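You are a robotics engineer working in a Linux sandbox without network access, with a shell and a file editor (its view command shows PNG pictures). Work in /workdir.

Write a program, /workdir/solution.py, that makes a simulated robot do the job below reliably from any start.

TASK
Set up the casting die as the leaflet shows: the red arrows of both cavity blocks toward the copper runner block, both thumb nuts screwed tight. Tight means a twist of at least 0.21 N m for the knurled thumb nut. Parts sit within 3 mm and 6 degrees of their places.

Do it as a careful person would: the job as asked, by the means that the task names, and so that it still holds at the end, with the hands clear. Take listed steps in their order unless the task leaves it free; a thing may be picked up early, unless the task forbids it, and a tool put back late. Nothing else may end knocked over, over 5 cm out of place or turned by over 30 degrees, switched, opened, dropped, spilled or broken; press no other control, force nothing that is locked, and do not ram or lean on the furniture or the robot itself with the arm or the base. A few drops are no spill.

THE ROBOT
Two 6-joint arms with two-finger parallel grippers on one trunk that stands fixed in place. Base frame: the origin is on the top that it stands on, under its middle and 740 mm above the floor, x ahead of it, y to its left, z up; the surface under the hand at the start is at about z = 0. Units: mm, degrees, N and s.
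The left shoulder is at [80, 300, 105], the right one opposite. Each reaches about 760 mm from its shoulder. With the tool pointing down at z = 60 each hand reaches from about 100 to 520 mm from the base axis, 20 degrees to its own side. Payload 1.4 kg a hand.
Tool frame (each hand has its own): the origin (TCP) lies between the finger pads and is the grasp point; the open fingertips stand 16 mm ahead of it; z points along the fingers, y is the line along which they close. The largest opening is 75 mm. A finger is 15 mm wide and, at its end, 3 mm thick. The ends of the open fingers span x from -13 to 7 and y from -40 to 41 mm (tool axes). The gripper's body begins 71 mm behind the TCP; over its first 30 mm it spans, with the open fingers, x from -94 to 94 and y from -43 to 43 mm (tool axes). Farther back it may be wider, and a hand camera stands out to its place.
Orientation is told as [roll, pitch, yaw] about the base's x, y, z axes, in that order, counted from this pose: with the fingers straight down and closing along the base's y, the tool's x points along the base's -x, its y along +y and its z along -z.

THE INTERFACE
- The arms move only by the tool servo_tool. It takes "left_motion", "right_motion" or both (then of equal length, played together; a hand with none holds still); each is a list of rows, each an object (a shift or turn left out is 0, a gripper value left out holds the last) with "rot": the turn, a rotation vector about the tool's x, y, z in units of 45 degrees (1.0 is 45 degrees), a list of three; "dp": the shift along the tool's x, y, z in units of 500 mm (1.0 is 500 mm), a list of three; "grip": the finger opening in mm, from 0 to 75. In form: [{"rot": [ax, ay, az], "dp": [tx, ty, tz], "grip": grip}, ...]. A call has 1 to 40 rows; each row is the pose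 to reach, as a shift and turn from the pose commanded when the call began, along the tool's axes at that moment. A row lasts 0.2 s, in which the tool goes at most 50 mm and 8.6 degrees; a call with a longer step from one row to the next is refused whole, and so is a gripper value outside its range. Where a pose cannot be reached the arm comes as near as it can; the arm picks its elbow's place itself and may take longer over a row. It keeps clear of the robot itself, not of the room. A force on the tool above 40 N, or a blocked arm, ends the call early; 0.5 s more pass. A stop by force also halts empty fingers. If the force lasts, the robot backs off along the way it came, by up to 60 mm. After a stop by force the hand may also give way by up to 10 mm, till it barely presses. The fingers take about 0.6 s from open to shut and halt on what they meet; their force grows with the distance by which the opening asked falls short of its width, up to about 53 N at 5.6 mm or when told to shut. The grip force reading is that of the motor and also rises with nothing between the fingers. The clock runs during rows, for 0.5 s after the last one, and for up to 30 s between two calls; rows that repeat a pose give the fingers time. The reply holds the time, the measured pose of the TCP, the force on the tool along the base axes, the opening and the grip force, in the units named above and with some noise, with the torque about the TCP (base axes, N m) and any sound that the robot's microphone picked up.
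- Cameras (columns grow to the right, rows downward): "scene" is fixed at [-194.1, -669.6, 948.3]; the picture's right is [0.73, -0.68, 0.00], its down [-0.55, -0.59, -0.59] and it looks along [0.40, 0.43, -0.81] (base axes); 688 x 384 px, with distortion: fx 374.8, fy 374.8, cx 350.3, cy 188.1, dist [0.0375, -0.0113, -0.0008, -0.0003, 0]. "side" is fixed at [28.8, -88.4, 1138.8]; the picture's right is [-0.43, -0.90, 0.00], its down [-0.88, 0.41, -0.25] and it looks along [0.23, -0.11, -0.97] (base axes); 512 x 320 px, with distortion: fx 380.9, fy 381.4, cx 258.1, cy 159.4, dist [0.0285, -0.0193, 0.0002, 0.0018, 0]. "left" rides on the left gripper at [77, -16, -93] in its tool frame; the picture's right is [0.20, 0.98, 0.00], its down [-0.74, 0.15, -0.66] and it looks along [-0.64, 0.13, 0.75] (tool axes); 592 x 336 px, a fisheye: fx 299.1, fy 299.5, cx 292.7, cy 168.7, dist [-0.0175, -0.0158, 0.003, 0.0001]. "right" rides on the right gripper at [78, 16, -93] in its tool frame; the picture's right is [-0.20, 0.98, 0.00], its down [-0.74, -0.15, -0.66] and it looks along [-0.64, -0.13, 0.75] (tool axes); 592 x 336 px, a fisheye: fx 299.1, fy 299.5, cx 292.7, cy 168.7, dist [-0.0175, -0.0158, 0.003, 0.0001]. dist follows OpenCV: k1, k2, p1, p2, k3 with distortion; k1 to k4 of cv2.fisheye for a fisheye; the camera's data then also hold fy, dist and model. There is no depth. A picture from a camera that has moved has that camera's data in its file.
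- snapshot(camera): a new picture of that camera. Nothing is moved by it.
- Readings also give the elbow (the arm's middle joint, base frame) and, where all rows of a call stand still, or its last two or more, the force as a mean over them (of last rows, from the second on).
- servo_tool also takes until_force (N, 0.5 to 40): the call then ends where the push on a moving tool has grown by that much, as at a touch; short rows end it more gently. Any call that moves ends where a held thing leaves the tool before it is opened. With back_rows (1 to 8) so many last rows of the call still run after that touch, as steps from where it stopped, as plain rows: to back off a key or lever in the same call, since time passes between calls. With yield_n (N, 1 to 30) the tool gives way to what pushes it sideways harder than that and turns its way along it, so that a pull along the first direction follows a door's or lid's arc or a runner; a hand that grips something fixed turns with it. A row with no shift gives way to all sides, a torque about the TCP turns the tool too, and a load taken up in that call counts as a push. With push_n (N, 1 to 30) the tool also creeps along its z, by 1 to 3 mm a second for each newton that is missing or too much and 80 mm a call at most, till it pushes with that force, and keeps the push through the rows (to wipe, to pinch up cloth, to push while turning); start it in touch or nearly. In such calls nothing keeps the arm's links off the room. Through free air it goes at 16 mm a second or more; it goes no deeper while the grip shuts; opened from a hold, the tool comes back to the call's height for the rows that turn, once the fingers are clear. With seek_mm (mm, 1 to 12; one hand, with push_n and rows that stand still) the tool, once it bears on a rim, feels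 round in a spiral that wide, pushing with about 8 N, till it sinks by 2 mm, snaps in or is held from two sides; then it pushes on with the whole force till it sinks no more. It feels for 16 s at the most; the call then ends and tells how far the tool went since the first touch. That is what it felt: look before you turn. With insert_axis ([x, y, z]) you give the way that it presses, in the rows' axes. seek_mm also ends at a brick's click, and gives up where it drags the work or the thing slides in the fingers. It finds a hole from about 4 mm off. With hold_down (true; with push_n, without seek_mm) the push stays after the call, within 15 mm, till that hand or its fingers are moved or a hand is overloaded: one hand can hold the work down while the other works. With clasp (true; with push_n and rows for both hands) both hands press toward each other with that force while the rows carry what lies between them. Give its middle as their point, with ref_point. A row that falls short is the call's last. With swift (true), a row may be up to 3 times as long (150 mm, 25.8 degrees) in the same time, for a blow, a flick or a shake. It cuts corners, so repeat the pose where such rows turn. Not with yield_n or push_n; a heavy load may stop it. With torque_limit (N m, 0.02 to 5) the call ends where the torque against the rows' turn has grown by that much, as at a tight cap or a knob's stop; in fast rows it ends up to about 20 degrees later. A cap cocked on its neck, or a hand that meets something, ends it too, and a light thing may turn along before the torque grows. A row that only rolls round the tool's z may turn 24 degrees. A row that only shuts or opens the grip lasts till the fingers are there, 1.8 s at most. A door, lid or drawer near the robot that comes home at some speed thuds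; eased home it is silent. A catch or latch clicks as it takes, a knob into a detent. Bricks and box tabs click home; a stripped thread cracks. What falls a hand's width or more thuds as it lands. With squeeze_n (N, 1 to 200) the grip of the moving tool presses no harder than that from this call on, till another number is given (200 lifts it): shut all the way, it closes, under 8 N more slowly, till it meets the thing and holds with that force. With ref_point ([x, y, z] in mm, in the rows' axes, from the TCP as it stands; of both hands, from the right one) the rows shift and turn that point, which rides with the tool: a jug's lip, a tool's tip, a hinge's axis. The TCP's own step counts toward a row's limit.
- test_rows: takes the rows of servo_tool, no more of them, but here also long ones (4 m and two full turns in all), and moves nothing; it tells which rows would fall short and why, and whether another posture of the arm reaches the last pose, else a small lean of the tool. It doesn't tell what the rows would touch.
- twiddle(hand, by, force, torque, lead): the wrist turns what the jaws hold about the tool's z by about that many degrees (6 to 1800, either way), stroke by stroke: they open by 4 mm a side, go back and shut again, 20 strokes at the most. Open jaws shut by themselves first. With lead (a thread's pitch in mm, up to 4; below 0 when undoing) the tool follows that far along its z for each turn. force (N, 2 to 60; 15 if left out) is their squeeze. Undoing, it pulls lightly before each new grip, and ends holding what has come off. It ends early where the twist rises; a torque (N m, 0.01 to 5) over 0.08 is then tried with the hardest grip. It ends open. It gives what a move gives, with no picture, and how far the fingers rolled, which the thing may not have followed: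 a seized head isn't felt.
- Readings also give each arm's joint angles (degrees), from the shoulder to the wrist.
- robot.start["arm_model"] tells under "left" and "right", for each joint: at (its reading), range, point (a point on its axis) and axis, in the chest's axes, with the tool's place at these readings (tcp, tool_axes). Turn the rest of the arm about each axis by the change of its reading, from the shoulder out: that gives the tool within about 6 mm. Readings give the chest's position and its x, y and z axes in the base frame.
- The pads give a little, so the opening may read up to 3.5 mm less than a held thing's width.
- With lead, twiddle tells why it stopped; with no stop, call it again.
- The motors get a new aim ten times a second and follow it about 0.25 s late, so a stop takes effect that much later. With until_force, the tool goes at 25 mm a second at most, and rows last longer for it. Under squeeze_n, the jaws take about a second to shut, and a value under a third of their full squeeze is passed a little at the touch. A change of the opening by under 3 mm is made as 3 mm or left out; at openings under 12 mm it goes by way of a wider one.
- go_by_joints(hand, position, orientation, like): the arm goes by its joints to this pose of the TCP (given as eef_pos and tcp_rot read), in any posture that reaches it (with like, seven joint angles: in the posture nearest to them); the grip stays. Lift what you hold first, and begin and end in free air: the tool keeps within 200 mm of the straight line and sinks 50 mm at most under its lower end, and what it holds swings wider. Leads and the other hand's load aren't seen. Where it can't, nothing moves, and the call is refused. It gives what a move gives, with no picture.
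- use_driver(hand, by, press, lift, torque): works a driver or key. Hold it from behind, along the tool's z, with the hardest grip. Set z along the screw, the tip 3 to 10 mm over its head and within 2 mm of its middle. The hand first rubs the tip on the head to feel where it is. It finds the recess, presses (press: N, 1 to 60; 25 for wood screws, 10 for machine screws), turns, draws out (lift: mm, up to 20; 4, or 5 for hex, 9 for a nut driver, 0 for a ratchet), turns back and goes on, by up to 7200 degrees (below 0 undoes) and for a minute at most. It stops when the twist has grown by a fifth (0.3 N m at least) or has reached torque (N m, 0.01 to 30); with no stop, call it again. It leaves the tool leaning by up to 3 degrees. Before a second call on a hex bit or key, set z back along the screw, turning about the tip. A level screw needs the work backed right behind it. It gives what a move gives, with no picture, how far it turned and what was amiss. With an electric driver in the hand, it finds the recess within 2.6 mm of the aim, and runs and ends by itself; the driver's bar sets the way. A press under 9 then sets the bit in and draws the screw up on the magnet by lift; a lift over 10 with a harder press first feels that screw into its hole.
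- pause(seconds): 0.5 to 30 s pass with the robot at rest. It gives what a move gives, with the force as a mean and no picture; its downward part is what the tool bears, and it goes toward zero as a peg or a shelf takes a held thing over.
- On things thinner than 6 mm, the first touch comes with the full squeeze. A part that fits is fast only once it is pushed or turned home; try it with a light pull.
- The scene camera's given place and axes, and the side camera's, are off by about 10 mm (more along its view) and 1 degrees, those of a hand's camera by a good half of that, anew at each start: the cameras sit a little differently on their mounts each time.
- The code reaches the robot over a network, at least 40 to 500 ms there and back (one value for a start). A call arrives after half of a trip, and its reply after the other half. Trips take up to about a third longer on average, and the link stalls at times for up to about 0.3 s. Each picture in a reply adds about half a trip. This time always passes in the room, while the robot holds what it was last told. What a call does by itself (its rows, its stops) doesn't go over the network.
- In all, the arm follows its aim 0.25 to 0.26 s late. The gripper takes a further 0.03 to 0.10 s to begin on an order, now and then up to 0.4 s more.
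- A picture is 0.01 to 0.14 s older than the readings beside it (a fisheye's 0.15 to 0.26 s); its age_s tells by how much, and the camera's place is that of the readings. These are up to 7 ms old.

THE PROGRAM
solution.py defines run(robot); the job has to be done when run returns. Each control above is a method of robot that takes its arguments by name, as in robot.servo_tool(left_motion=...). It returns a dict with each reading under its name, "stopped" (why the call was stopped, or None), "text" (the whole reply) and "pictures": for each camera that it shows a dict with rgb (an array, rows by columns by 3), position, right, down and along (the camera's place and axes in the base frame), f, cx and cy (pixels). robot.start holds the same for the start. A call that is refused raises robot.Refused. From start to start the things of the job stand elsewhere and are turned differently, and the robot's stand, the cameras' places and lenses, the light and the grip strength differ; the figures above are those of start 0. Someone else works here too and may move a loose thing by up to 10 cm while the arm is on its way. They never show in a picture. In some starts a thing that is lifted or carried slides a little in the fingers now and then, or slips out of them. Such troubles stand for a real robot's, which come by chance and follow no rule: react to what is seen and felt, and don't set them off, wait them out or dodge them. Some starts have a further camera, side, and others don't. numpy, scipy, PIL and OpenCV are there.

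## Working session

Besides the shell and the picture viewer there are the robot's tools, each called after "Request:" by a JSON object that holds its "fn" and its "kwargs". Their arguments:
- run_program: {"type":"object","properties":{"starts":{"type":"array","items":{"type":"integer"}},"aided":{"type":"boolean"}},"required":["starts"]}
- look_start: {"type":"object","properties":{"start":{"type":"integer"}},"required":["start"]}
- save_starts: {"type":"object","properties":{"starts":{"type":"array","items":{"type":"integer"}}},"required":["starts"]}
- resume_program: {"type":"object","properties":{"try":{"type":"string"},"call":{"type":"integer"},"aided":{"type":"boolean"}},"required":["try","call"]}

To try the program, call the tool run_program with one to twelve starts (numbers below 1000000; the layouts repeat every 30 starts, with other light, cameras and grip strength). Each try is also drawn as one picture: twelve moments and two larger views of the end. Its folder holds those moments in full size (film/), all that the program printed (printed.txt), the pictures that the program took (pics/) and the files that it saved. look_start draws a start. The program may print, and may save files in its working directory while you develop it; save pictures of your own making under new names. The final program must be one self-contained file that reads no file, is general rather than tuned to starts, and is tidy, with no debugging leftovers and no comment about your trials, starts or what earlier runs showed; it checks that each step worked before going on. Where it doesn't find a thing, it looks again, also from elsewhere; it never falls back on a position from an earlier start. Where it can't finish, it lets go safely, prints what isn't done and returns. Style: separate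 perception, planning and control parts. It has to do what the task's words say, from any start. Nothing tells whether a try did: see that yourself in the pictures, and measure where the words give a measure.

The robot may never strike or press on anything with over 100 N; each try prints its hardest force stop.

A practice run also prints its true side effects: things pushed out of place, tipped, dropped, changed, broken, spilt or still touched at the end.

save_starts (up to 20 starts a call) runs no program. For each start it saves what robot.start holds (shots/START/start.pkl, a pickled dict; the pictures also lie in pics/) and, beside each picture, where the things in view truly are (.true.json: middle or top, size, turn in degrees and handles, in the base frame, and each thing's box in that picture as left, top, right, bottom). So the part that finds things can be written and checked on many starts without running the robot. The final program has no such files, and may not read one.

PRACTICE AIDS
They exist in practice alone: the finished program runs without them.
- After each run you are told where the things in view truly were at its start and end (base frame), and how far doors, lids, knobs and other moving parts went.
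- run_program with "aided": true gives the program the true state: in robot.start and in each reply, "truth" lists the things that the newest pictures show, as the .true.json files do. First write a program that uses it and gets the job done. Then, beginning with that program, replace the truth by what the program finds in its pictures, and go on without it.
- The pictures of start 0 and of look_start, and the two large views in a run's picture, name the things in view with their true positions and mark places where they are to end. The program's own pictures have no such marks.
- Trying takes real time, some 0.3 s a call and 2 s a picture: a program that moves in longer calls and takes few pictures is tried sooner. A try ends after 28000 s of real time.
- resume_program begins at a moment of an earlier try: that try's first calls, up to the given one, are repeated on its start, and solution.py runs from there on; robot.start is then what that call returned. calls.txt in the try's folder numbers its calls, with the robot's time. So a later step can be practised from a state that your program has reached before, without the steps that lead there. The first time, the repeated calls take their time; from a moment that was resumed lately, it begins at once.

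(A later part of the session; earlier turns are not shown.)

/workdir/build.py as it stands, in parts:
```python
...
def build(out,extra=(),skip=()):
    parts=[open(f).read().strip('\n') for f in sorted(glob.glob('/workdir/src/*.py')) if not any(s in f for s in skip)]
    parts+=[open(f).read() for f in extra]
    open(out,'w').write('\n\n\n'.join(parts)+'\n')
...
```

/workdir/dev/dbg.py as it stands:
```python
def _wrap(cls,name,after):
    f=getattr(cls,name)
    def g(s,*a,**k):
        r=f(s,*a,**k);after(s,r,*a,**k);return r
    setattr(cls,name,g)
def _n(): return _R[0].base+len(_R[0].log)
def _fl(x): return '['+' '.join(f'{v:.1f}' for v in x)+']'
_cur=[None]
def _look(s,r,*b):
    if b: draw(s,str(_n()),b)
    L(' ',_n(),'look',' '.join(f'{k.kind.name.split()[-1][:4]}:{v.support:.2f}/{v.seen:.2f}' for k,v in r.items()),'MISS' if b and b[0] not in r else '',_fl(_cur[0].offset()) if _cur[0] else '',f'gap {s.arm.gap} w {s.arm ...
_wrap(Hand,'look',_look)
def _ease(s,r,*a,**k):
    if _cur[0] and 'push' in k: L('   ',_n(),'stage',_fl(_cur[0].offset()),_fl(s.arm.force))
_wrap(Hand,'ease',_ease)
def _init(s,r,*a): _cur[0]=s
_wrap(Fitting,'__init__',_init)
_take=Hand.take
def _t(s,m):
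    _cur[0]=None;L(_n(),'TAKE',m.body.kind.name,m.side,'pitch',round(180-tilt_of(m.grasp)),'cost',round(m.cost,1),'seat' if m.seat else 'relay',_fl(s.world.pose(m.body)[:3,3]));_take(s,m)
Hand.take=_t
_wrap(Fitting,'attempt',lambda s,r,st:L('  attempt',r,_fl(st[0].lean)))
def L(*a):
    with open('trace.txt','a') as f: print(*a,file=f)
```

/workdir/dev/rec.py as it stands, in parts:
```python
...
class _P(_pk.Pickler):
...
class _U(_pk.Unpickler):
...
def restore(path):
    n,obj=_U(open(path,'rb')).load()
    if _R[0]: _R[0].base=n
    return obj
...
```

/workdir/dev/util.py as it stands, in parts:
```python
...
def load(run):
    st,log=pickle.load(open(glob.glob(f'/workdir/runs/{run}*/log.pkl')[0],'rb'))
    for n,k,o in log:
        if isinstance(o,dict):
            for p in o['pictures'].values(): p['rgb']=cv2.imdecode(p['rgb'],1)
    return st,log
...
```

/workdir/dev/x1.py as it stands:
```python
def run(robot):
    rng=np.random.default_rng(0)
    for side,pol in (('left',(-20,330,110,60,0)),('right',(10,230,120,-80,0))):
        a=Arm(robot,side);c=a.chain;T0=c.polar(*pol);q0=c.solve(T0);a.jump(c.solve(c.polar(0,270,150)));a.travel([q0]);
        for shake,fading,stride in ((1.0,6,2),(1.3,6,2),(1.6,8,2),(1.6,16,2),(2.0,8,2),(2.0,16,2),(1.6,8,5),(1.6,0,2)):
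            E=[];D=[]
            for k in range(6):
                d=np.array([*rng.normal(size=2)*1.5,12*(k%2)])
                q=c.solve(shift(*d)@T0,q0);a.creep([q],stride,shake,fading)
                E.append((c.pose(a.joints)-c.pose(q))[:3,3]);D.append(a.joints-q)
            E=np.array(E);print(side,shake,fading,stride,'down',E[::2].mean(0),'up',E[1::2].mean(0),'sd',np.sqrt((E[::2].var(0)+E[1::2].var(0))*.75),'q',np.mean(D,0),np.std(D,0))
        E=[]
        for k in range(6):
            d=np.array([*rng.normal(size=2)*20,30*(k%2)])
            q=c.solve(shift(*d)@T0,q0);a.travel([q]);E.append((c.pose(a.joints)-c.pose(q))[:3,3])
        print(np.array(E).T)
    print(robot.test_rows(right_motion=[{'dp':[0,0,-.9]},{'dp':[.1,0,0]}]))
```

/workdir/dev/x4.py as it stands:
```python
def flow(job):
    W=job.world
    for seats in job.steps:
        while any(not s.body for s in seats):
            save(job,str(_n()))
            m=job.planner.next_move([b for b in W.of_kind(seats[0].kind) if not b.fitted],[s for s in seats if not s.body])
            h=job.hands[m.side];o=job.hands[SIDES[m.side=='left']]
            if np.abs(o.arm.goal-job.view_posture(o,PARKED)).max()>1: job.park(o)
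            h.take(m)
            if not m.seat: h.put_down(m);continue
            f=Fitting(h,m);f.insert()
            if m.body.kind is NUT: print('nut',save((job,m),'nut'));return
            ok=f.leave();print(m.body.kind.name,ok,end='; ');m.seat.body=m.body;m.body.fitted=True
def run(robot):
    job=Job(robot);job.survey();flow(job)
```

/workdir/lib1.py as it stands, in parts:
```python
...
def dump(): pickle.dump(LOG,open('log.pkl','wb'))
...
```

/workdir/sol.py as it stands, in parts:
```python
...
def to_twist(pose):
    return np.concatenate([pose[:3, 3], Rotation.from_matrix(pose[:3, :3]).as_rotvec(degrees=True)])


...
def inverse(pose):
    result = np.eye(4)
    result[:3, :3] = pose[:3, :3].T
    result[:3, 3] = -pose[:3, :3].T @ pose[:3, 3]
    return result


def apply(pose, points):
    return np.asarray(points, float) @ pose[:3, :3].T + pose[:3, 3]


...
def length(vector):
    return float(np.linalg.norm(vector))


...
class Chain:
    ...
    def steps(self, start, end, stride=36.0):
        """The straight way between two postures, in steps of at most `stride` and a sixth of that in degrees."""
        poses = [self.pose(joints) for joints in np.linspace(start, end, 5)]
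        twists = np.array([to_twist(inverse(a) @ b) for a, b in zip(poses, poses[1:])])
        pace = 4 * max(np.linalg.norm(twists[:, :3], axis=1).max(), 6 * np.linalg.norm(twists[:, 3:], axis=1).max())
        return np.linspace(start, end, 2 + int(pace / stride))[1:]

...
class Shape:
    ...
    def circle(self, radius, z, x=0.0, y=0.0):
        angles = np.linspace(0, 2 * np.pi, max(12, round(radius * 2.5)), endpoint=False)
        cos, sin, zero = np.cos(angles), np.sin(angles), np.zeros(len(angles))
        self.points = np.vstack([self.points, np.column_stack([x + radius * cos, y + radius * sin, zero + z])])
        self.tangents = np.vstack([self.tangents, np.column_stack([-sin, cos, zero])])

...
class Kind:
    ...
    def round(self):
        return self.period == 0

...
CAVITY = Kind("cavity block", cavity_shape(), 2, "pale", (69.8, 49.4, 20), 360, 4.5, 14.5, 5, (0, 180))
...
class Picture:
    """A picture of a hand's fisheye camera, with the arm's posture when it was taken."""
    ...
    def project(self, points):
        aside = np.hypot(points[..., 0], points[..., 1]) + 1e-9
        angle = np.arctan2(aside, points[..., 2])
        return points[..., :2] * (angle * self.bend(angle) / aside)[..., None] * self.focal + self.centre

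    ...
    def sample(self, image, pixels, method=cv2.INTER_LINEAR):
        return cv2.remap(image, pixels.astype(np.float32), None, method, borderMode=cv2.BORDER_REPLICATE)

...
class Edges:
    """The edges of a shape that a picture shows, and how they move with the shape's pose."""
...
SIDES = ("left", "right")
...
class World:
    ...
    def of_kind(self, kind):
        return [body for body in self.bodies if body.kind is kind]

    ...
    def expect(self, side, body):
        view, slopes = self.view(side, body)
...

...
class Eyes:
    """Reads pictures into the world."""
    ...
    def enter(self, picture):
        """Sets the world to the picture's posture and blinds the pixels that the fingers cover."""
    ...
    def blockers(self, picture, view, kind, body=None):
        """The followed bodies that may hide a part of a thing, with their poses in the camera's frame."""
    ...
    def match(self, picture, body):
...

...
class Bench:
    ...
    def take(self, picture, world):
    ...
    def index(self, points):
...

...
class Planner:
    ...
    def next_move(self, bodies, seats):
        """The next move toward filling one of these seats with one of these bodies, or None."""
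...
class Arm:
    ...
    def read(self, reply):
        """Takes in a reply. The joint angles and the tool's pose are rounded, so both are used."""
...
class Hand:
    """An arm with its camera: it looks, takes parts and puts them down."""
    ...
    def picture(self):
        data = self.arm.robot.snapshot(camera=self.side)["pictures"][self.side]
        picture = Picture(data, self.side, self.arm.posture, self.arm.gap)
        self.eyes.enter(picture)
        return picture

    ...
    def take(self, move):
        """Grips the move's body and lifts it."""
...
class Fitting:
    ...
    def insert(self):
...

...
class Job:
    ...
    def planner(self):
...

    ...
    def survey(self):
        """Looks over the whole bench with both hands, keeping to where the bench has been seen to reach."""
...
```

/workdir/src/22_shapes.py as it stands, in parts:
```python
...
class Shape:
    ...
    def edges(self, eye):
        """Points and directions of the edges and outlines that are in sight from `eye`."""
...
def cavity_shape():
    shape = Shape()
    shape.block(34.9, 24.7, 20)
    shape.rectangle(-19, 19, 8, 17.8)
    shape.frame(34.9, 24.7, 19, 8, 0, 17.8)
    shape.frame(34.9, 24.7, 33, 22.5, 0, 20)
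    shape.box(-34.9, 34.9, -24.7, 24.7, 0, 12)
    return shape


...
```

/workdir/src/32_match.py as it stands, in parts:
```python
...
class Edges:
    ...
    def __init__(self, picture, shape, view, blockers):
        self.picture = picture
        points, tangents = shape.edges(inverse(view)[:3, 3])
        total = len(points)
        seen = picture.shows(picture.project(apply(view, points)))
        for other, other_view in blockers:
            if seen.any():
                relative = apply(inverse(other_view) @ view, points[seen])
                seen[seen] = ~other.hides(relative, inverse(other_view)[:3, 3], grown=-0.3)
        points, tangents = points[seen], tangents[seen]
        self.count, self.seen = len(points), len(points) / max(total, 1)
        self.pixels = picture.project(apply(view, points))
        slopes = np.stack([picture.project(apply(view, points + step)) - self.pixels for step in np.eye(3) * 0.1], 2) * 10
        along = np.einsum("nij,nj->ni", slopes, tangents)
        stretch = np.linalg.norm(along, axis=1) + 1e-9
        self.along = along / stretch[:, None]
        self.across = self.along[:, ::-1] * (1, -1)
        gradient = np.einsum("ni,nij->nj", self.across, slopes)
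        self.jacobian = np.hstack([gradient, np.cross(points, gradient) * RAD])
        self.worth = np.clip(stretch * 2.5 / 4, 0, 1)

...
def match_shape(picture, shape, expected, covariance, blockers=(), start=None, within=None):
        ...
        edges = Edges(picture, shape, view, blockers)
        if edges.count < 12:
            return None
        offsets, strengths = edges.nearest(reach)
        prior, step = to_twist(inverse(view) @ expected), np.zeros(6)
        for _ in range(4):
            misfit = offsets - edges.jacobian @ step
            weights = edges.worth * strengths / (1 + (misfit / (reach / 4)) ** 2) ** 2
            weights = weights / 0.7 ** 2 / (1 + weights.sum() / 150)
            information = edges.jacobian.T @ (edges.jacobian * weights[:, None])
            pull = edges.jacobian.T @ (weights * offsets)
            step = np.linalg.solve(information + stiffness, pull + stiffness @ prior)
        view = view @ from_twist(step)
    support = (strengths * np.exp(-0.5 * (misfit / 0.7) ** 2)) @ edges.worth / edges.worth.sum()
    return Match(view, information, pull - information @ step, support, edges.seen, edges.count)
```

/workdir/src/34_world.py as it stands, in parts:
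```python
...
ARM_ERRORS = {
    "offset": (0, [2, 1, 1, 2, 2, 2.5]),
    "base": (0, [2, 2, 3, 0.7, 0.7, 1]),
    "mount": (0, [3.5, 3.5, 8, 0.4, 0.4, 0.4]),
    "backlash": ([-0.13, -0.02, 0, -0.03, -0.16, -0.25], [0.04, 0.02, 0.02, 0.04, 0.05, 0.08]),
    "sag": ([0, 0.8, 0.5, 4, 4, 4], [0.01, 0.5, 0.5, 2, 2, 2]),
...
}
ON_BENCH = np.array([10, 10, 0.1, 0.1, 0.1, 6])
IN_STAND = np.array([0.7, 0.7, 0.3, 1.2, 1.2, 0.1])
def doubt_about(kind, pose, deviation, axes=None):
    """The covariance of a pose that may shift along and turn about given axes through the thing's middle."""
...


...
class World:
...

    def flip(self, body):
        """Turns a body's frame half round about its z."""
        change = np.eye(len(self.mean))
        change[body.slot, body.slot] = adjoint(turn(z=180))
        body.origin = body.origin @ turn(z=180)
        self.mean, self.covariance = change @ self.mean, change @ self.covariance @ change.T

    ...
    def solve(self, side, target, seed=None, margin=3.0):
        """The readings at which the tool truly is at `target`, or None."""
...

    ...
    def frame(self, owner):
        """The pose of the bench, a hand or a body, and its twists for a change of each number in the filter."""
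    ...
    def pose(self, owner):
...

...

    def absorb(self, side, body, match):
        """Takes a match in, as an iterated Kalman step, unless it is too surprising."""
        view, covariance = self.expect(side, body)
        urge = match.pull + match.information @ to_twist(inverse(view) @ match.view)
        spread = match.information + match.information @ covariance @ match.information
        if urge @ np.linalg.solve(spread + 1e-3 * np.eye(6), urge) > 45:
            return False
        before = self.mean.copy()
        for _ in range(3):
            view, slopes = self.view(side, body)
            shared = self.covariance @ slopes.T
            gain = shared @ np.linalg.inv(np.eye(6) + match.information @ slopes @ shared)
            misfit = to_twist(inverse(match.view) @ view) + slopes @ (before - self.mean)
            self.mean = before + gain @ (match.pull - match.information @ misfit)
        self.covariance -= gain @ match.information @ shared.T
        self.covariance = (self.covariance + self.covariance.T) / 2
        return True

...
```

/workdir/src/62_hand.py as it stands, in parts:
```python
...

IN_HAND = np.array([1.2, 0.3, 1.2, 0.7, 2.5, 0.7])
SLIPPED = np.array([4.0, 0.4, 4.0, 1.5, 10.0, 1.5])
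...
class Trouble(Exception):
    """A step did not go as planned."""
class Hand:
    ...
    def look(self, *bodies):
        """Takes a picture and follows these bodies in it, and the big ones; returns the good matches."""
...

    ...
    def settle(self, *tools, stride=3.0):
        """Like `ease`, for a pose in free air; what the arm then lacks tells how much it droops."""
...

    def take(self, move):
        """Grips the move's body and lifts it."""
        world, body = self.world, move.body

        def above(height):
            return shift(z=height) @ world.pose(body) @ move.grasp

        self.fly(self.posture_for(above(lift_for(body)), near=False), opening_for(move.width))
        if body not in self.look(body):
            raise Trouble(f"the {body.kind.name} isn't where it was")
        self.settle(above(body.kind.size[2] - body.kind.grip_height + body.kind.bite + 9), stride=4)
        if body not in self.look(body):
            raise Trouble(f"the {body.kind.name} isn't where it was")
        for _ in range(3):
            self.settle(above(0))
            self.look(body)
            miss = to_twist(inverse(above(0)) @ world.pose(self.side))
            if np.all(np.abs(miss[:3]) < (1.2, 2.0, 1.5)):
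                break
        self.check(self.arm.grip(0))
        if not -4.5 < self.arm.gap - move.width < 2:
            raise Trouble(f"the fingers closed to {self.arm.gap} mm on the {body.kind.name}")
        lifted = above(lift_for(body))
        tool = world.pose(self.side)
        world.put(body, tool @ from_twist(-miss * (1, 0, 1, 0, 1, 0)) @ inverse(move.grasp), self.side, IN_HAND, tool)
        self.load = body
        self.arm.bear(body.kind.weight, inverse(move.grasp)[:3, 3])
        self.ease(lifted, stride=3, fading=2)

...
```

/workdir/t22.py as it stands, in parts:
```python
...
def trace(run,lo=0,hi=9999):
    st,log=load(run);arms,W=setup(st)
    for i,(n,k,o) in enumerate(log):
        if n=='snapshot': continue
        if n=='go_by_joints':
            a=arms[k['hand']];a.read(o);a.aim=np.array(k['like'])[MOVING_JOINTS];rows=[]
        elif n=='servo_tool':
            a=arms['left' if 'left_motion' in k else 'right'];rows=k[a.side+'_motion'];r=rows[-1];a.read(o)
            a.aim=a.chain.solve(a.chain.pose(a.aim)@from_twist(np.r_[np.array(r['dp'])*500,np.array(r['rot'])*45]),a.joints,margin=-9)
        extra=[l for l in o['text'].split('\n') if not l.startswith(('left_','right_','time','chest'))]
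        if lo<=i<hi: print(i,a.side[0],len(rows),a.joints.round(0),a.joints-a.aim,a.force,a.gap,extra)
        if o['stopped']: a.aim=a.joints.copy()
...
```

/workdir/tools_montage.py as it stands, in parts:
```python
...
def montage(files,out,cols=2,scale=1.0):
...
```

Request:
{"fn": "run_program", "kwargs": {"starts": [11]}}

```text
start 11: the program ran to its end; ended at 208 s after 89 calls; force stops 0; side effects: none; picture: runs/014_start11/film.png
truly, at the start (base frame, mm): copper runner block middle [394.0, 216.0, 19.0], turned -165.0 degrees; cavity block middle [513.0, 321.0, 10.0], turned 63.0 degrees; slot core middle [213.0, 81.0, 10.0], turned 76.0 degrees; cover block middle [298.0, 317.0, 6.0], turned -167.0 degrees; thick washer middle [199.0, 268.0, 6.0], turned -87.0 degrees; cavity block middle [142.0, -114.0, 10.0], turned 67.0 degrees; slot core middle [410.0, -153.0, 10.0], turned 27.0 degrees; cover block middle [134.0, 30.0, 6.0], turned -8.0 degrees; thick washer middle [467.0, -192.0, 6.0], turned 60.0 degrees; guide pillar middle [257.0, -279.0, 35.0], turned -104.0 degrees; guide pillar middle [306.0, -291.0, 35.0], turned -104.0 degrees; clamp plate middle [415.0, 38.0, 6.0], turned -79.0 degrees; sprue bush middle [444.0, -438.0, 12.0], turned -47.0 degrees; pouring cone middle [176.0, -270.0, 18.0], turned 146.0 degrees; knurled thumb nut middle [386.0, 336.0, 7.0], turned 93.0 degrees; knurled thumb nut middle [295.0, -451.0, 7.0], turned -10.0 degrees
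truly, at the end (base frame, mm): copper runner block middle [285.0, 40.0, 29.0], turned -90.0 degrees; cavity block middle [513.0, 321.0, 10.0], turned 63.0 degrees; slot core middle [213.0, 81.0, 10.0], turned 76.0 degrees; cover block middle [298.0, 317.0, 6.0], turned -167.0 degrees; thick washer middle [199.0, 268.0, 6.0], turned -87.0 degrees; cavity block middle [142.0, -114.0, 10.0], turned 67.0 degrees; slot core middle [410.0, -153.0, 10.0], turned 27.0 degrees; cover block middle [134.0, 30.0, 6.0], turned -8.0 degrees; thick washer middle [467.0, -192.0, 6.0], turned 60.0 degrees; guide pillar middle [257.0, -279.0, 35.0], turned -104.0 degrees; guide pillar middle [306.0, -291.0, 35.0], turned -104.0 degrees; clamp plate middle [415.0, 38.0, 6.0], turned -79.0 degrees; sprue bush middle [444.0, -438.0, 12.0], turned -47.0 degrees; pouring cone middle [176.0, -270.0, 18.0], turned 146.0 degrees; knurled thumb nut middle [386.0, 336.0, 7.0], turned 93.0 degrees; knurled thumb nut middle [295.0, -451.0, 7.0], turned -10.0 degrees
copper runner block True; Traceback (most recent call last):
  File "solution.py", line 1999, in run
    try: _run(r)
         ~~~~^^^
  File "solution.py", line 1954, in run
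    job=Job(robot);job.survey();flow(job)
                                ~~~~^^^^^
  File "solution.py", line 1948, in flow
    h.take(m)
    ~~~~~~^^^
  File "solution.py", line 2025, in _t
    _cur[0]=None;L(_n(),'TAKE',m.body.kind.name,m.side,'pitch',round(180-tilt_of(m.grasp)),'cost',round(m.cost,1),'seat' if m.seat else 'relay',_fl(s.world.pose(m.body)[:3,3]));_take(s,m)
                                                                                                                                                                                 ~~~~~^^^^^
  File "solution.py", line 1746, in take
    raise Trouble(f"the {body.kind.name} isn't where it was")
<run_path>.Trouble: the cavity block isn't where it was
cpu 24 calls 89
```

```bash
cd /workdir; cat runs/014*/trace.txt | head -150
```

```text
56 TAKE copper runner block left pitch 0 cost 5.2 seat [380.6 209.9 -0.1]
  58 look bloc:0.62/1.00 bols:0.70/0.59   gap 48.1 w 0.0
  60 look bloc:0.57/1.00 plat:0.79/0.45 bols:0.74/0.55   gap 48.1 w 0.0
  62 look bloc:0.56/1.00 plat:0.77/0.38 bols:0.75/0.45   gap 48.1 w 0.0
  64 look bloc:0.56/1.00 plat:0.81/0.34 bols:0.74/0.42   gap 48.1 w 0.0
  68 look bloc:0.75/0.69 bols:0.76/0.77 plat:0.87/0.54  [1.9 -2.7 38.8 -0.6 -0.2 -0.2] gap 27.7 w 4.6
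  72 look bloc:0.53/0.69 bols:0.76/0.76 plat:0.87/0.54  [-5.6 -3.2 21.9 -5.2 8.3 -0.2] gap 27.7 w 5.2
  74 look bloc:0.52/0.69 bols:0.77/0.76 plat:0.89/0.54  [-4.1 -3.0 22.2 -5.2 8.3 -0.1] gap 27.7 w 5.0
  76 look bloc:0.53/0.69 bols:0.64/0.76 plat:0.79/0.55  [-4.1 -2.7 22.5 -5.1 8.2 -0.1] gap 27.7 w 4.9
    77 stage [-1.0 -1.2 12.7 -5.1 8.0 -0.1] [-2.0 0.0 -3.4]
    78 stage [0.3 2.3 8.6 -4.6 7.7 -0.3] [2.7 -2.2 -3.6]
    79 stage [0.8 -0.6 6.7 -1.7 7.8 0.1] [-2.6 2.7 -6.1]
    80 stage [2.4 0.3 4.0 -1.0 7.8 -0.2] [-0.7 -0.5 -4.0]
    81 stage [2.1 0.2 0.2 0.2 -0.2 0.1] [-2.0 0.2 -4.5]
    82 stage [0.8 -0.2 -0.3 -0.1 -0.0 -0.0] [-0.1 0.2 -1.0]
  83 look bloc:0.82/0.55 bols:0.77/0.79 plat:0.89/0.41  [0.2 -0.3 -0.5 -0.1 0.1 -0.2] gap 27.7 w 4.9
  attempt True [8.0 5.0]
  87 look bloc:0.68/0.85 plat:0.81/0.45 bols:0.76/0.76  [0.2 -0.2 0.1 -0.0 0.1 -0.2] gap 37.8 w 0.0
87 TAKE cavity block left pitch 0 cost 8.4 seat [125.1 -116.3 -0.1]
  89 look stan:0.63/0.71 MISS  gap 69.7 w 0.0
```

View /workdir/runs/014_start11/my_89.png

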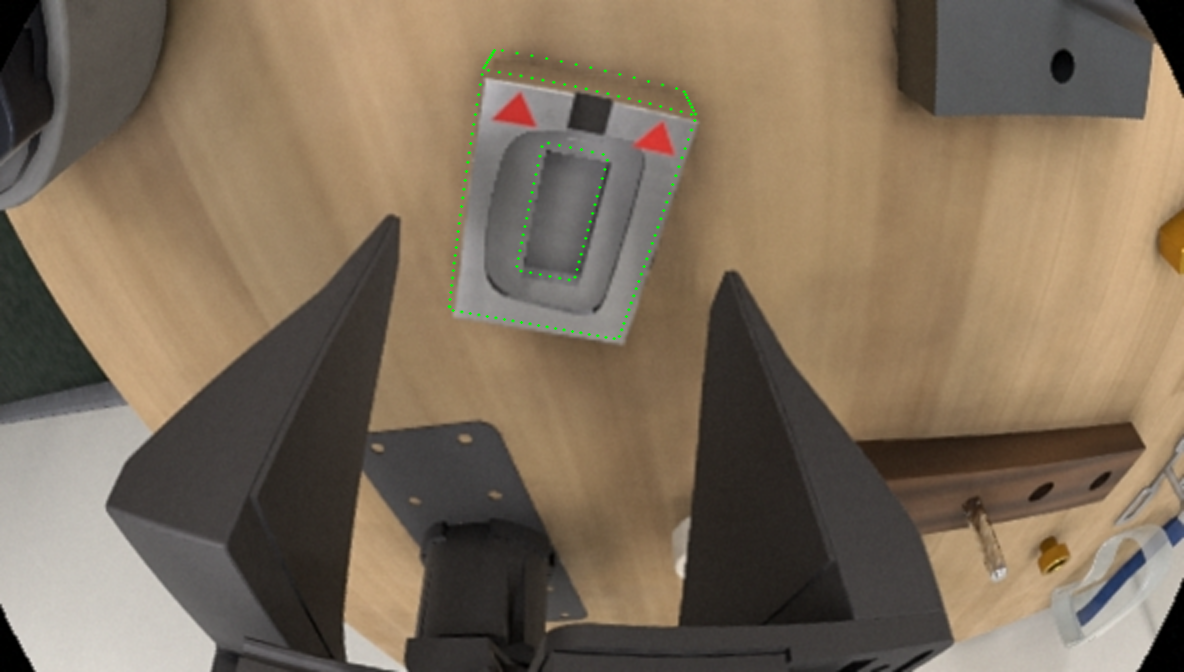

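```bash
cd /workdir && cat > dev/replay.py <<'E'
import sys,os,glob,pickle,cv2,numpy as np
sys.path.insert(0,'/workdir')
from tools_montage import montage
G={'__name__':'solx'}
import types;M=types.ModuleType('solx');sys.modules['solx']=M;G=M.__dict__
exec(compile(open('/workdir/sol.py').read()+'\n'+open('/workdir/dev/rec.py').read(),'sol','exec'),G)
from solx import *
class End(BaseException): pass
class Fake:
    class Refused(Exception): pass
    def __init__(s,run):
        s.dir=glob.glob(f'/workdir/runs/{run}*')[0];s.start,s.log=pickle.load(open(s.dir+'/log.pkl','rb'));s.i=0;s.stop=10**9
        s.first=int(open(s.dir+'/printed.txt').read().split('calls ')[-1].split()[0])-len(s.log)
    def __getattr__(s,name):
        def g(**kw):
            if s.i>=min(s.stop-s.first,len(s.log)): raise End()
            n,k,o=s.log[s.i];s.i+=1;assert n==name,(s.i,n,name)
            o=dict(o);o['pictures']={k:{**p,'rgb':cv2.imdecode(p['rgb'],1)} for k,p in o['pictures'].items()};return o
        return g
def at(run,ck):
    r=Fake(run);G['_R'][0]=r;job=G['restore'](f'{r.dir}/ck_{ck}.pkl');r.i=r.base-r.first;return r,job
def shots(run):
    """(world state before the look, picture, bodies) saved by dbg"""
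    d=glob.glob(f'/workdir/runs/{run}*')[0];return sorted(glob.glob(d+'/ck_look*.pkl'),key=lambda f:int(f.split('look')[-1][:-4]))
def shot(run,n):
    r=Fake(run);G['_R'][0]=r;W,side,posture,gap,bodies=G['restore'](f'{r.dir}/ck_look{n}.pkl')
    p=r.log[n-1-r.first][2]['pictures'][side];p=Picture({**p,'rgb':cv2.imdecode(p['rgb'],1)},side,posture,gap);E=Eyes(W);E.enter(p)
    return W,E,p,bodies
def show(p,items,scale=4,crop=True,pad=25):
    im=cv2.resize(p.rgb[...,::-1].astype(np.uint8),None,fx=scale,fy=scale,interpolation=cv2.INTER_CUBIC);U=[]
    for shape,view,col,*bl in items:
        px=Edges(p,shape,view,bl[0] if bl else ()).pixels;U.append(px)
        for u in px: cv2.circle(im,tuple(np.round(((u+.5)*scale-.5)*16).astype(int).tolist()),16,col,-1,cv2.LINE_AA,4)
    if crop and len(U[0]):
        lo=((U[0].min(0)-pad).clip(0)*scale).astype(int);hi=((U[0].max(0)+pad)*scale).astype(int);im=im[lo[1]:hi[1],lo[0]:hi[0]]
    return im
def rectify(p,view,z,xr,yr,s=10):
    g=np.stack(np.meshgrid(np.arange(-xr,xr,1/s)+.5/s,np.arange(yr,-yr,-1/s)-.5/s,[z]),-1)[:,:,0]
    im=p.sample(p.rgb,p.project(apply(view,g)),cv2.INTER_CUBIC).clip(0,255).astype(np.uint8)[...,::-1].copy()
    for x in range(-xr//5*5,xr,5):
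        for y in range(-yr//5*5,yr,5): cv2.circle(im,(int((x+xr)*s),int((yr-y)*s)),1+(x%10==0 and y%10==0)+(x==0 or y==0),(0,255,0),-1)
    return im
E
python3 - <<'E'
def sub(f,a,b):
    s=open(f).read();assert a in s,(f,a);open(f,'w').write(s.replace(a,b))
sub('/workdir/dev/dbg.py',"_wrap(Hand,'look',_look)\n","""_hl=Hand.look
def _pre(s,*b):
    f=io.BytesIO();_P(f).dump((0,(s.world,s.side,s.arm.posture,s.arm.gap,b)));open(f'ck_look{_n()+1}.pkl','wb').write(_zl.compress(f.getvalue(),1))
    return _hl(s,*b)
import io
Hand.look=_pre
_wrap(Hand,'look',_look)
""")
sub('/workdir/dev/rec.py',"n,obj=_U(open(path,'rb')).load()","d=open(path,'rb').read();n,obj=_U(_io.BytesIO(d if d[0]==128 else _zl.decompress(d))).load()")
E
cat > t23.py <<'E'
from dev.replay import *
r,job=at('014',87);W=job.world
m=job.planner.next_move(W.of_kind(CAVITY),job.steps[1]);h=job.hands[m.side]
try: h.take(m)
except Trouble as e: print(e)
p=h.last;mt=job.eyes.match(p,m.body);v,c=W.expect(h.side,m.body);print(mt.support,mt.seen,to_twist(inverse(v)@mt.view),np.sqrt(np.diag(c)))
cv2.imwrite('v/a.png',show(p,[(CAVITY.shape,mt.view,(0,255,0))]));cv2.imwrite('v/b.png',rectify(p,mt.view,20,42,30))
a,b=cv2.imread('v/a.png'),cv2.imread('v/b.png');H=max(len(a),len(b));cv2.imwrite('v/f.png',np.hstack([np.pad(x,((0,H-len(x)),(0,0),(0,0))) for x in(a,b)]))
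E
python3 t23.py
```

```text
the cavity block isn't where it was
0.5893294090639392 1.0 [-1.23 -1.38  0.29 -0.06  0.23  0.46] [0.42 0.57 0.37 0.12 0.12 0.24]
```

View /workdir/v/f.png

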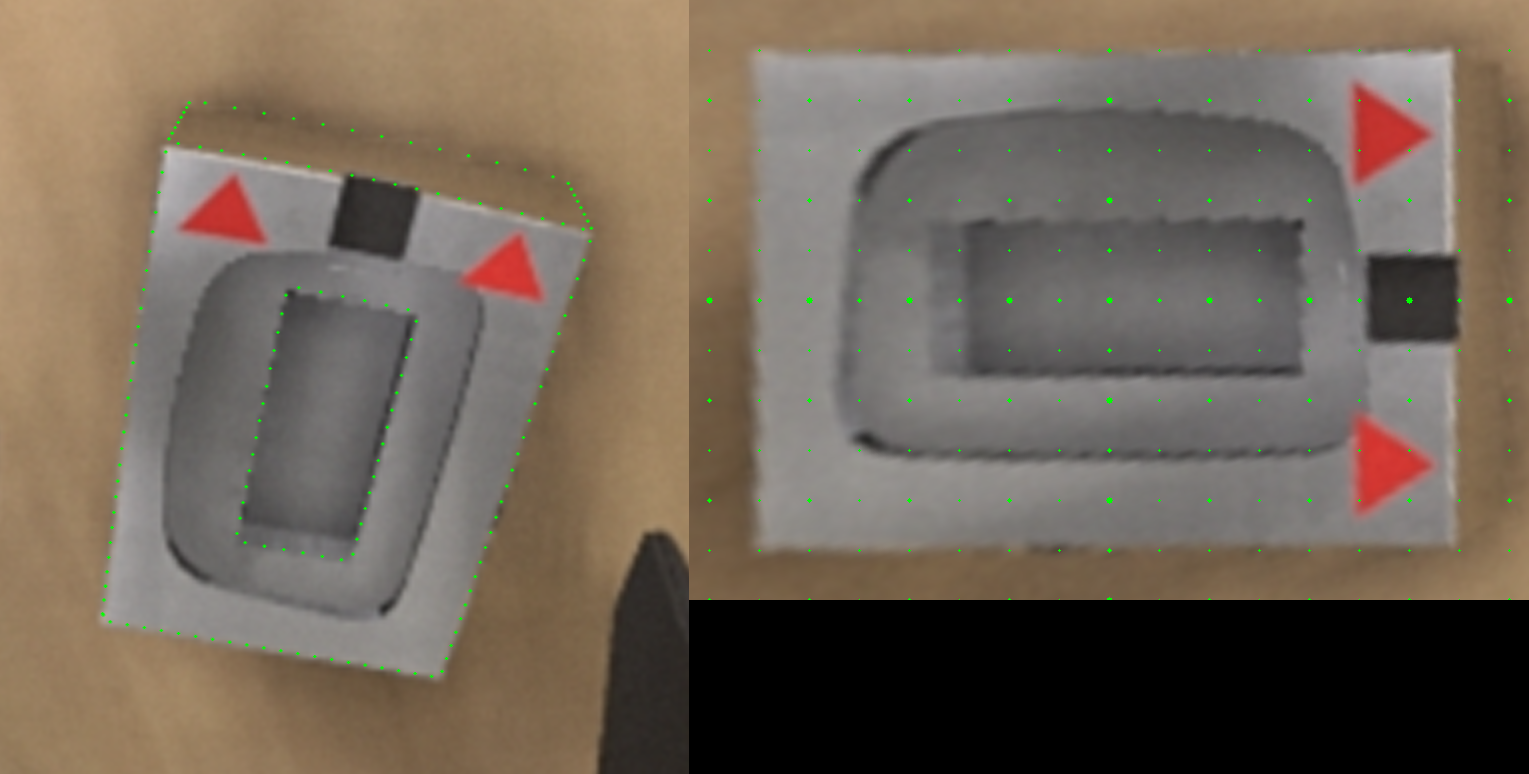

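```bash
cd /workdir && python3 - <<'E'
def sub(f,a,b):
    s=open(f).read();assert a in s,(f,a);open(f,'w').write(s.replace(a,b))
f='src/34_world.py'
s=open(f).read();a=s.index('    def absorb');b=s.index('        before = self.mean.copy()')
s=s[:a]+'''    def make_room_for(self, side, body, match):
        """Puts a match that is surprising down to more play in the joints; False if that can't explain it."""
        view, slopes = self.view(side, body)
        urge, slot = match.pull + match.information @ to_twist(inverse(view) @ match.view), self.errors[side]["play"]
        for factor in (0, 2, 4, 7):
            more = np.diag(np.square(factor * np.array(ARM_ERRORS["play"][1])))
            covariance = slopes @ self.covariance @ slopes.T + slopes[:, slot] @ more @ slopes[:, slot].T + MODEL_DOUBT
            spread = match.information + match.information @ covariance @ match.information
            if urge @ np.linalg.solve(spread + 1e-3 * np.eye(6), urge) < (16 if factor < 7 else 30):
                self.covariance[slot, slot] += more
                return True
        return False

    def absorb(self, side, body, match):
        """Takes a match in, as an iterated Kalman step, unless it is too surprising."""
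        if not self.make_room_for(side, body, match):
            return False
'''+s[b:]
s=s.replace('ON_BENCH = ','MODEL_DOUBT = np.diag(np.square([0.15, 0.15, 0.2, 0.2, 0.2, 0.1]))\nON_BENCH = ')
open(f,'w').write(s)
sub('src/22_shapes.py','shape.frame(34.9, 24.7, 33, 22.5, 0, 20)','shape.frame(34.9, 24.7, 25, 16, 0, 20)')
sub('src/32_match.py','''        self.worth = np.clip''','''        self.tolerance = np.hypot(0.62, 0.22 * np.linalg.norm(gradient, axis=1))
        self.worth = np.clip''')
sub('src/32_match.py','(misfit / 0.7) ** 2)) @ edges.worth','(misfit / edges.tolerance) ** 2)) @ edges.worth')
sub('src/32_match.py','weights / 0.7 ** 2 /','weights / edges.tolerance ** 2 /')
sub('src/62_hand.py','''        if body not in self.look(body):
            raise Trouble(f"the {body.kind.name} isn't where it was")
        self.settle(above(body''','''        world.shake(body, NUDGED)
        if body not in self.look(body):
            raise Trouble(f"the {body.kind.name} isn't where it was")
        self.settle(above(body''')
sub('src/62_hand.py','IN_HAND = ','NUDGED = np.array([1.5, 1.5, 0.05, 0.05, 0.05, 1.5])\nIN_HAND = ')
sub(f,'''    def flip(''','''    def shake(self, body, deviation):
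        """Allows that a body has moved a little."""
        self.covariance[body.slot, body.slot] += doubt_about(body.kind, self.pose(body), deviation)

    def flip(''')
open('dev/x4r.py','w').write(open('dev/x4.py').read().replace("job=Job(robot);job.survey();flow(job)","flow(restore(CK))"))
E
cat > res.sh <<'E'
#!/bin/bash
# res.sh run ck [devfile]
echo "CK='$(ls -d /workdir/runs/$1*)/ck_$2.pkl'" > /workdir/dev/ck.py
cd /workdir && python3 build.py dev/ck.py ${3:-dev/x4r.py} dev/rec.py dev/dbg.py
E
chmod +x res.sh; ./res.sh 014 87
```

```text
(no output)
```

Request:
{"fn": "resume_program", "kwargs": {"try": "014_start11", "call": 87}}

```text
start 11: the program ran to its end; ended at 362 s after 62 calls; force stops 0; side effects: none; picture: runs/015_start11/film.png
truly, at the start (base frame, mm): copper runner block middle [394.0, 216.0, 19.0], turned -165.0 degrees; cavity block middle [513.0, 321.0, 10.0], turned 63.0 degrees; slot core middle [213.0, 81.0, 10.0], turned 76.0 degrees; cover block middle [298.0, 317.0, 6.0], turned -167.0 degrees; thick washer middle [199.0, 268.0, 6.0], turned -87.0 degrees; cavity block middle [142.0, -114.0, 10.0], turned 67.0 degrees; slot core middle [410.0, -153.0, 10.0], turned 27.0 degrees; cover block middle [134.0, 30.0, 6.0], turned -8.0 degrees; thick washer middle [467.0, -192.0, 6.0], turned 60.0 degrees; guide pillar middle [257.0, -279.0, 35.0], turned -104.0 degrees; guide pillar middle [306.0, -291.0, 35.0], turned -104.0 degrees; clamp plate middle [415.0, 38.0, 6.0], turned -79.0 degrees; sprue bush middle [444.0, -438.0, 12.0], turned -47.0 degrees; pouring cone middle [176.0, -270.0, 18.0], turned 146.0 degrees; knurled thumb nut middle [386.0, 336.0, 7.0], turned 93.0 degrees; knurled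 thumb nut middle [295.0, -451.0, 7.0], turned -10.0 degrees
truly, at the end (base frame, mm): copper runner block middle [285.0, 40.0, 29.0], turned -90.0 degrees; cavity block middle [285.0, 89.0, 26.0], turned -90.0 degrees; slot core middle [213.0, 81.0, 10.0], turned 76.0 degrees; cover block middle [298.0, 317.0, 6.0], turned -167.0 degrees; thick washer middle [199.0, 268.0, 6.0], turned -87.0 degrees; cavity block middle [285.0, -9.0, 26.0], turned 90.0 degrees; slot core middle [410.0, -153.0, 10.0], turned 27.0 degrees; cover block middle [134.0, 30.0, 6.0], turned -8.0 degrees; thick washer middle [467.0, -192.0, 6.0], turned 60.0 degrees; guide pillar middle [257.0, -279.0, 35.0], turned -104.0 degrees; guide pillar middle [306.0, -291.0, 35.0], turned -104.0 degrees; clamp plate middle [415.0, 38.0, 6.0], turned -79.0 degrees; sprue bush middle [444.0, -438.0, 12.0], turned -47.0 degrees; pouring cone middle [176.0, -270.0, 18.0], turned 146.0 degrees; knurled thumb nut middle [386.0, 336.0, 7.0], turned 93.0 degrees; knurled thumb nut middle [295.0, -451.0, 7.0], turned -10.0 degrees
cavity block True; cavity block True; Traceback (most recent call last):
  File "solution.py", line 2021, in run
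    try: _run(r)
         ~~~~^^^
  File "solution.py", line 1976, in run
    flow(restore(CK))
    ~~~~^^^^^^^^^^^^^
  File "solution.py", line 1970, in flow
    h.take(m)
    ~~~~~~^^^
  File "solution.py", line 2053, in _t
    _cur[0]=None;L(_n(),'TAKE',m.body.kind.name,m.side,'pitch',round(180-tilt_of(m.grasp)),'cost',round(m.cost,1),'seat' if m.seat else 'relay',_fl(s.world.pose(m.body)[:3,3]));_take(s,m)
                                                                                                                                                                                 ~~~~~^^^^^
  File "solution.py", line 1767, in take
    raise Trouble(f"the {body.kind.name} isn't where it was")
<run_path>.Trouble: the slot core isn't where it was
cpu 4 calls 149
```

```bash
cd /workdir && cut -c1-150 runs/015*/trace.txt | tail -70
```

```text
87 TAKE cavity block left pitch 0 cost 8.4 seat [125.1 -116.3 -0.1]
  89 look bloc:0.66/1.00 stan:0.75/0.71   gap 69.7 w 0.0
  91 look bloc:0.60/1.00 stan:0.84/0.71   gap 69.7 w 0.0
  93 look bloc:0.58/1.00 stan:0.85/0.64   gap 69.7 w 0.0
  95 look bloc:0.54/1.00 stan:0.89/0.63   gap 69.7 w 0.0
  99 look bloc:0.66/0.82  [11.9 -0.8 53.6 -0.2 -0.3 0.4] gap 49.8 w 4.5
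  103 look bloc:0.63/0.72 plat:0.91/0.64  [-4.5 -0.8 9.3 -4.2 -0.5 0.0] gap 49.8 w 5.6
    104 stage [1.9 -1.9 9.5 -4.9 -0.5 -0.2] [0.2 0.0 -5.7]
    105 stage [1.3 -1.7 5.5 -4.9 -0.3 -0.1] [1.3 -1.6 -4.2]
    106 stage [0.3 1.8 2.5 -4.5 -0.1 0.1] [2.0 0.4 -3.9]
    107 stage [1.5 -0.2 0.6 -0.7 -0.4 0.4] [-2.3 4.1 -5.7]
    108 stage [1.1 -0.9 0.2 -0.3 -0.1 0.3] [0.4 0.4 -2.5]
  109 look bloc:0.71/0.51 plat:0.87/0.63  [0.2 -0.1 0.2 -0.3 -0.1 -0.1] gap 49.8 w 5.6
  attempt True [0.0 5.0]
  113 look bloc:0.84/0.70 plat:0.90/0.64 stan:0.82/0.51  [0.3 0.1 -0.1 -0.0 -0.1 -0.2] gap 59.9 w 0.0
113 TAKE cavity block left pitch 0 cost 8.3 seat [501.6 312.7 0.0]
  115 look bloc:0.62/1.00   gap 69.7 w 0.0
  117 look bloc:0.65/1.00   gap 69.7 w 0.0
  119 look bloc:0.57/1.00   gap 69.7 w 0.0
  121 look bloc:0.59/1.00   gap 69.7 w 0.0
  123 look bloc:0.60/1.00   gap 69.7 w 0.0
  127 look bloc:0.62/0.81 bols:0.53/0.27 plat:0.89/0.62  [12.1 -0.9 55.2 -0.4 0.2 1.1] gap 50.0 w 4.5
  131 look bols:0.58/0.30 plat:0.68/0.65 MISS [-2.4 -2.3 19.9 -4.7 -0.5 -0.2] gap 49.8 w 4.9
  133 look bloc:0.71/0.80 bols:0.61/0.30 plat:0.84/0.64  [-3.4 -0.5 18.5 -4.7 -0.6 0.2] gap 49.8 w 5.0
  135 look bloc:0.71/0.78 bols:0.65/0.30 plat:0.86/0.64  [-3.2 -0.9 17.9 -4.9 -0.2 0.1] gap 49.8 w 5.0
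    136 stage [0.8 -1.3 12.9 -4.7 -0.7 -0.2] [-0.5 2.5 -5.8]
    137 stage [1.2 -2.1 6.2 -4.9 -0.6 -0.2] [-0.9 2.5 -5.2]
    138 stage [-0.2 2.4 2.7 -4.7 -0.3 0.2] [-0.7 -0.3 -3.7]
    139 stage [0.8 0.2 0.1 -0.4 0.0 0.3] [0.6 -0.9 -3.2]
    140 stage [-0.1 0.6 -0.4 -0.0 -0.1 -0.0] [1.1 0.6 0.4]
  141 look bloc:0.71/0.68 plat:0.86/0.64  [0.4 0.5 -0.4 0.0 -0.2 -0.1] gap 49.8 w 5.0
  attempt True [0.0 5.0]
  145 look bloc:0.76/0.96 plat:0.87/0.62 bols:0.64/0.42  [0.4 0.2 0.0 -0.0 0.1 -0.3] gap 59.9 w 0.0
145 TAKE slot core left pitch 0 cost 14.9 seat [197.9 76.8 -0.0]
  147 look core:0.64/1.00 plat:0.50/0.70   gap 35.7 w 0.0
  149 look plat:0.85/0.67 MISS  gap 35.7 w 0.0
```

```bash
cd /workdir && cat > t24.py <<'E'
from dev.replay import *
ims=[]
for arg in sys.argv[1:]:
    run,n=arg.split(':')[:2];W,E,p,bodies=shot(run,int(n));b=bodies[0];m=E.match(p,b);v,c=W.expect(p.side,b);bl=E.blockers(p,v,b.kind,b)
    print(arg,b.kind.name,m and (round(m.support,2),round(m.seen,2),m.count,to_twist(inverse(v)@m.view),W.make_room_for(p.side,b,m)),np.sqrt(np.diag(c)))
    im=show(p,[(b.kind.shape,v,(0,0,255),bl)]+([(b.kind.shape,m.view,(0,255,0),bl)] if m else []),scale=1 if ':f' in arg else 5,crop=':f' not in arg)
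    if ':r' in arg: im=show(p,[(b.kind.shape,v,(0,0,255),bl)],scale=5) if 0 else im
    s=min(1,520/max(im.shape[:2]));ims.append(cv2.resize(im,None,fx=s,fy=s,interpolation=cv2.INTER_AREA))
H=max(len(x) for x in ims);ims=[np.pad(x,((0,H-len(x)),(0,520-x.shape[1]),(0,0))) for x in ims]
montage(ims,'v/f.png',min(3,len(ims)),1)
E
python3 t24.py 015:147 015:149 015:131
```

```text
015:147 slot core (np.float64(0.64), 1.0, 122, array([-4.56, -3.27,  0.09, -0.06,  0.08,  0.38]), True) [1.6  1.57 0.25 0.15 0.15 1.59]
015:149 slot core (np.float64(0.1), 1.0, 122, array([ 0.31,  0.39, -0.03,  0.06, -0.03, -0.03]), True) [0.39 0.33 0.23 0.13 0.14 0.35]
015:131 cavity block (np.float64(0.13), 0.77, 128, array([-0.  , -0.01,  0.01, -0.01,  0.01, -0.  ]), True) [0.27 0.16 0.31 0.45 0.31 0.21]
```

View /workdir/v/f.png

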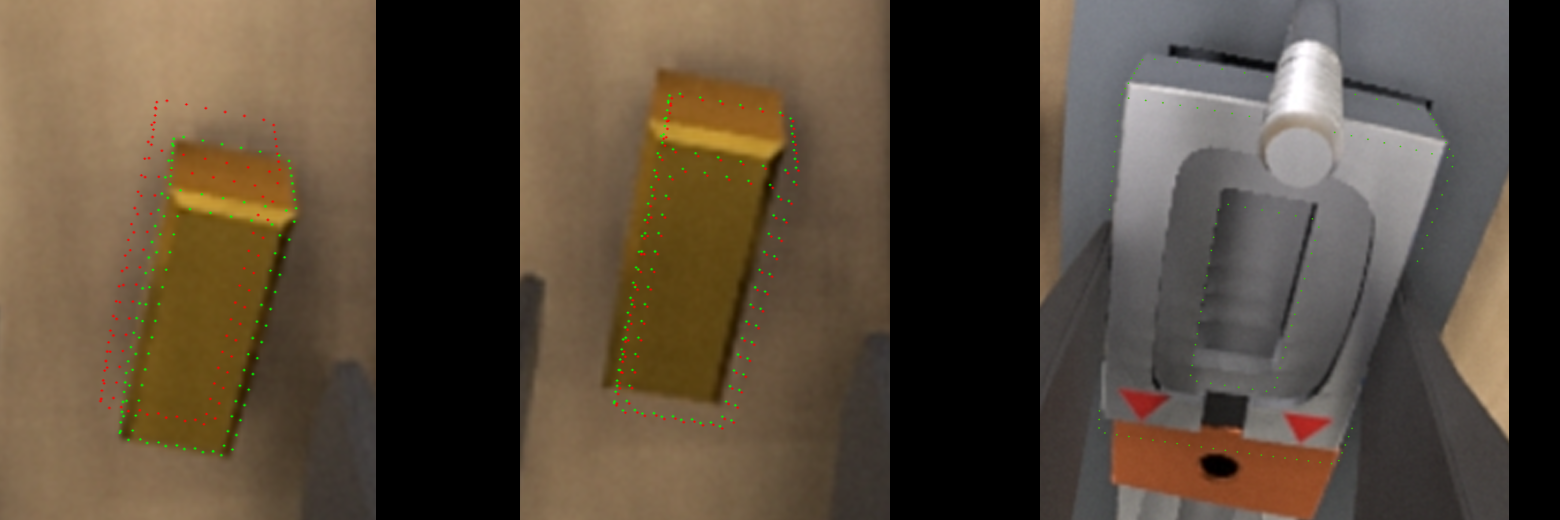

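```bash
cd /workdir && cat > t25.py <<'E'
from dev.replay import *
run=sys.argv[1];r=Fake(run);ck=sorted(int(f.split('_')[-1][:-4]) for f in glob.glob(r.dir+'/ck_[0-9]*.pkl'))[0];r,job=at(run,ck)
last={};W=job.world
for i,(n,k,o) in enumerate(r.log):
    if n=='snapshot':
        s=k['camera'];a=job.hands[s].arm;p=o['pictures'][s];d=(a.reading@W.mounts[s])[:3,3]-p['position']
        if length(d)>.3 or 143<i+r.first+1: print(i+r.first+1,d,p.get('age_s'),rows,o['text'][:150].replace('\n',' '))
    elif isinstance(o,dict):
        for s in SIDES: job.hands[s].arm.read(o)
        rows=len(k.get('left_motion') or k.get('right_motion') or [])
        if i+r.first>143: print(i+r.first+1,rows,o['time_s'],o['left_joint angles'],o['left_contact_force'],o['left_ft_torque'])
E
python3 t25.py 015; python3 t24.py 015:147:f 015:149:f
```

```text
89 [ 0.24 -2.14  0.41] 0.24 27 taken
91 [ 0.52 -1.62 -0.09] 0.243 23 taken
93 [ 0.47 -1.97  0.12] 0.251 26 taken
95 [ 0.63 -1.89  0.05] 0.242 20 taken
99 [ 0.71 -1.46  0.22] 0.235 13 taken
103 [ 0.49 -1.69 -0.02] 0.244 29 taken
109 [ 0.82 -1.25  0.08] 0.229 7 taken
113 [ 0.63 -1.63  0.15] 0.237 16 taken
115 [-0.96 -0.52  0.17] 0.233 35 taken
117 [-0.61 -0.12 -0.21] 0.249 23 taken
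119 [-0.75 -0.18 -0.03] 0.258 26 taken
121 [-0.64 -0.59  0.29] 0.252 20 taken
123 [-0.54 -0.4  -0.22] 0.233 20 taken
127 [ 0.15 -1.41  0.12] 0.256 37 taken
131 [ 0.69 -1.57  0.26] 0.252 29 taken
133 [ 0.52 -1.72  0.09] 0.239 24 taken
135 [ 0.97 -1.51  0.03] 0.227 20 taken
141 [ 0.5  -1.43  0.03] 0.256 7 taken
145 [ 0.95 -1.58 -0.01] 0.227 16 taken
146 4 356.5 [63.0, 7.1, 0.0, 112.5, 58.7, 88.2, -44.1] [1.8, -3.5, -0.2] [0.03, -0.01, 0.02]
147 [ 0.54 -1.54  0.23] 0.258 4 taken
148 23 361.9 [63.0, 8.7, 0.0, 113.3, 55.3, 88.3, -43.7] [-0.1, 1.6, -0.2] [0.0, -0.03, 0.01]
149 [ 0.08 -1.7   0.35] 0.248 23 taken
015:147:f slot core (np.float64(0.64), 1.0, 122, array([-4.56, -3.27,  0.09, -0.06,  0.08,  0.38]), True) [1.6  1.57 0.25 0.15 0.15 1.59]
015:149:f slot core (np.float64(0.1), 1.0, 122, array([ 0.31,  0.39, -0.03,  0.06, -0.03, -0.03]), True) [0.39 0.33 0.23 0.13 0.14 0.35]
```

View /workdir/v/f.png

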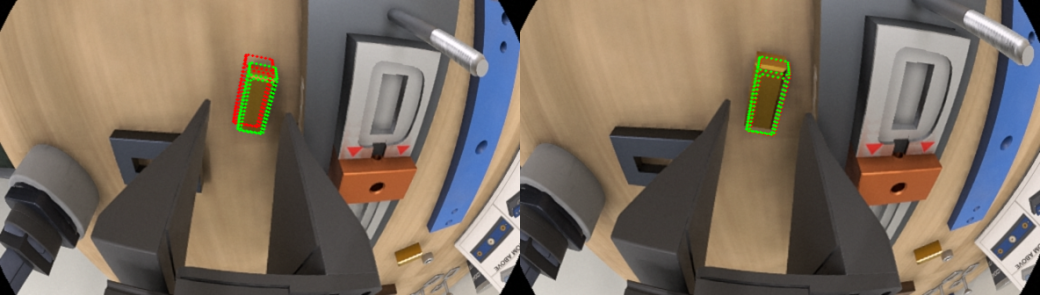

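```bash
cd /workdir && ls runs/015*/pics | tail -4; tail -8 runs/015*/calls.txt | cut -c1-200; python3 - <<'E'
import cv2,numpy as np
a,b=[cv2.imread(f'/workdir/runs/015_start11/my_{n}.png')[50:450,250:1150] for n in(147,149)];cv2.imwrite('/workdir/v/f.png',np.vstack([a,b]))
E
```

```text
181_left.json
181_left.png
183_left.json
183_left.png
142 349.5 s servo_tool
143 350.6 s servo_tool
144 354.4 s servo_tool
145 354.5 s snapshot
146 356.5 s servo_tool
147 356.6 s snapshot
148 361.9 s servo_tool
149 361.9 s snapshot
```

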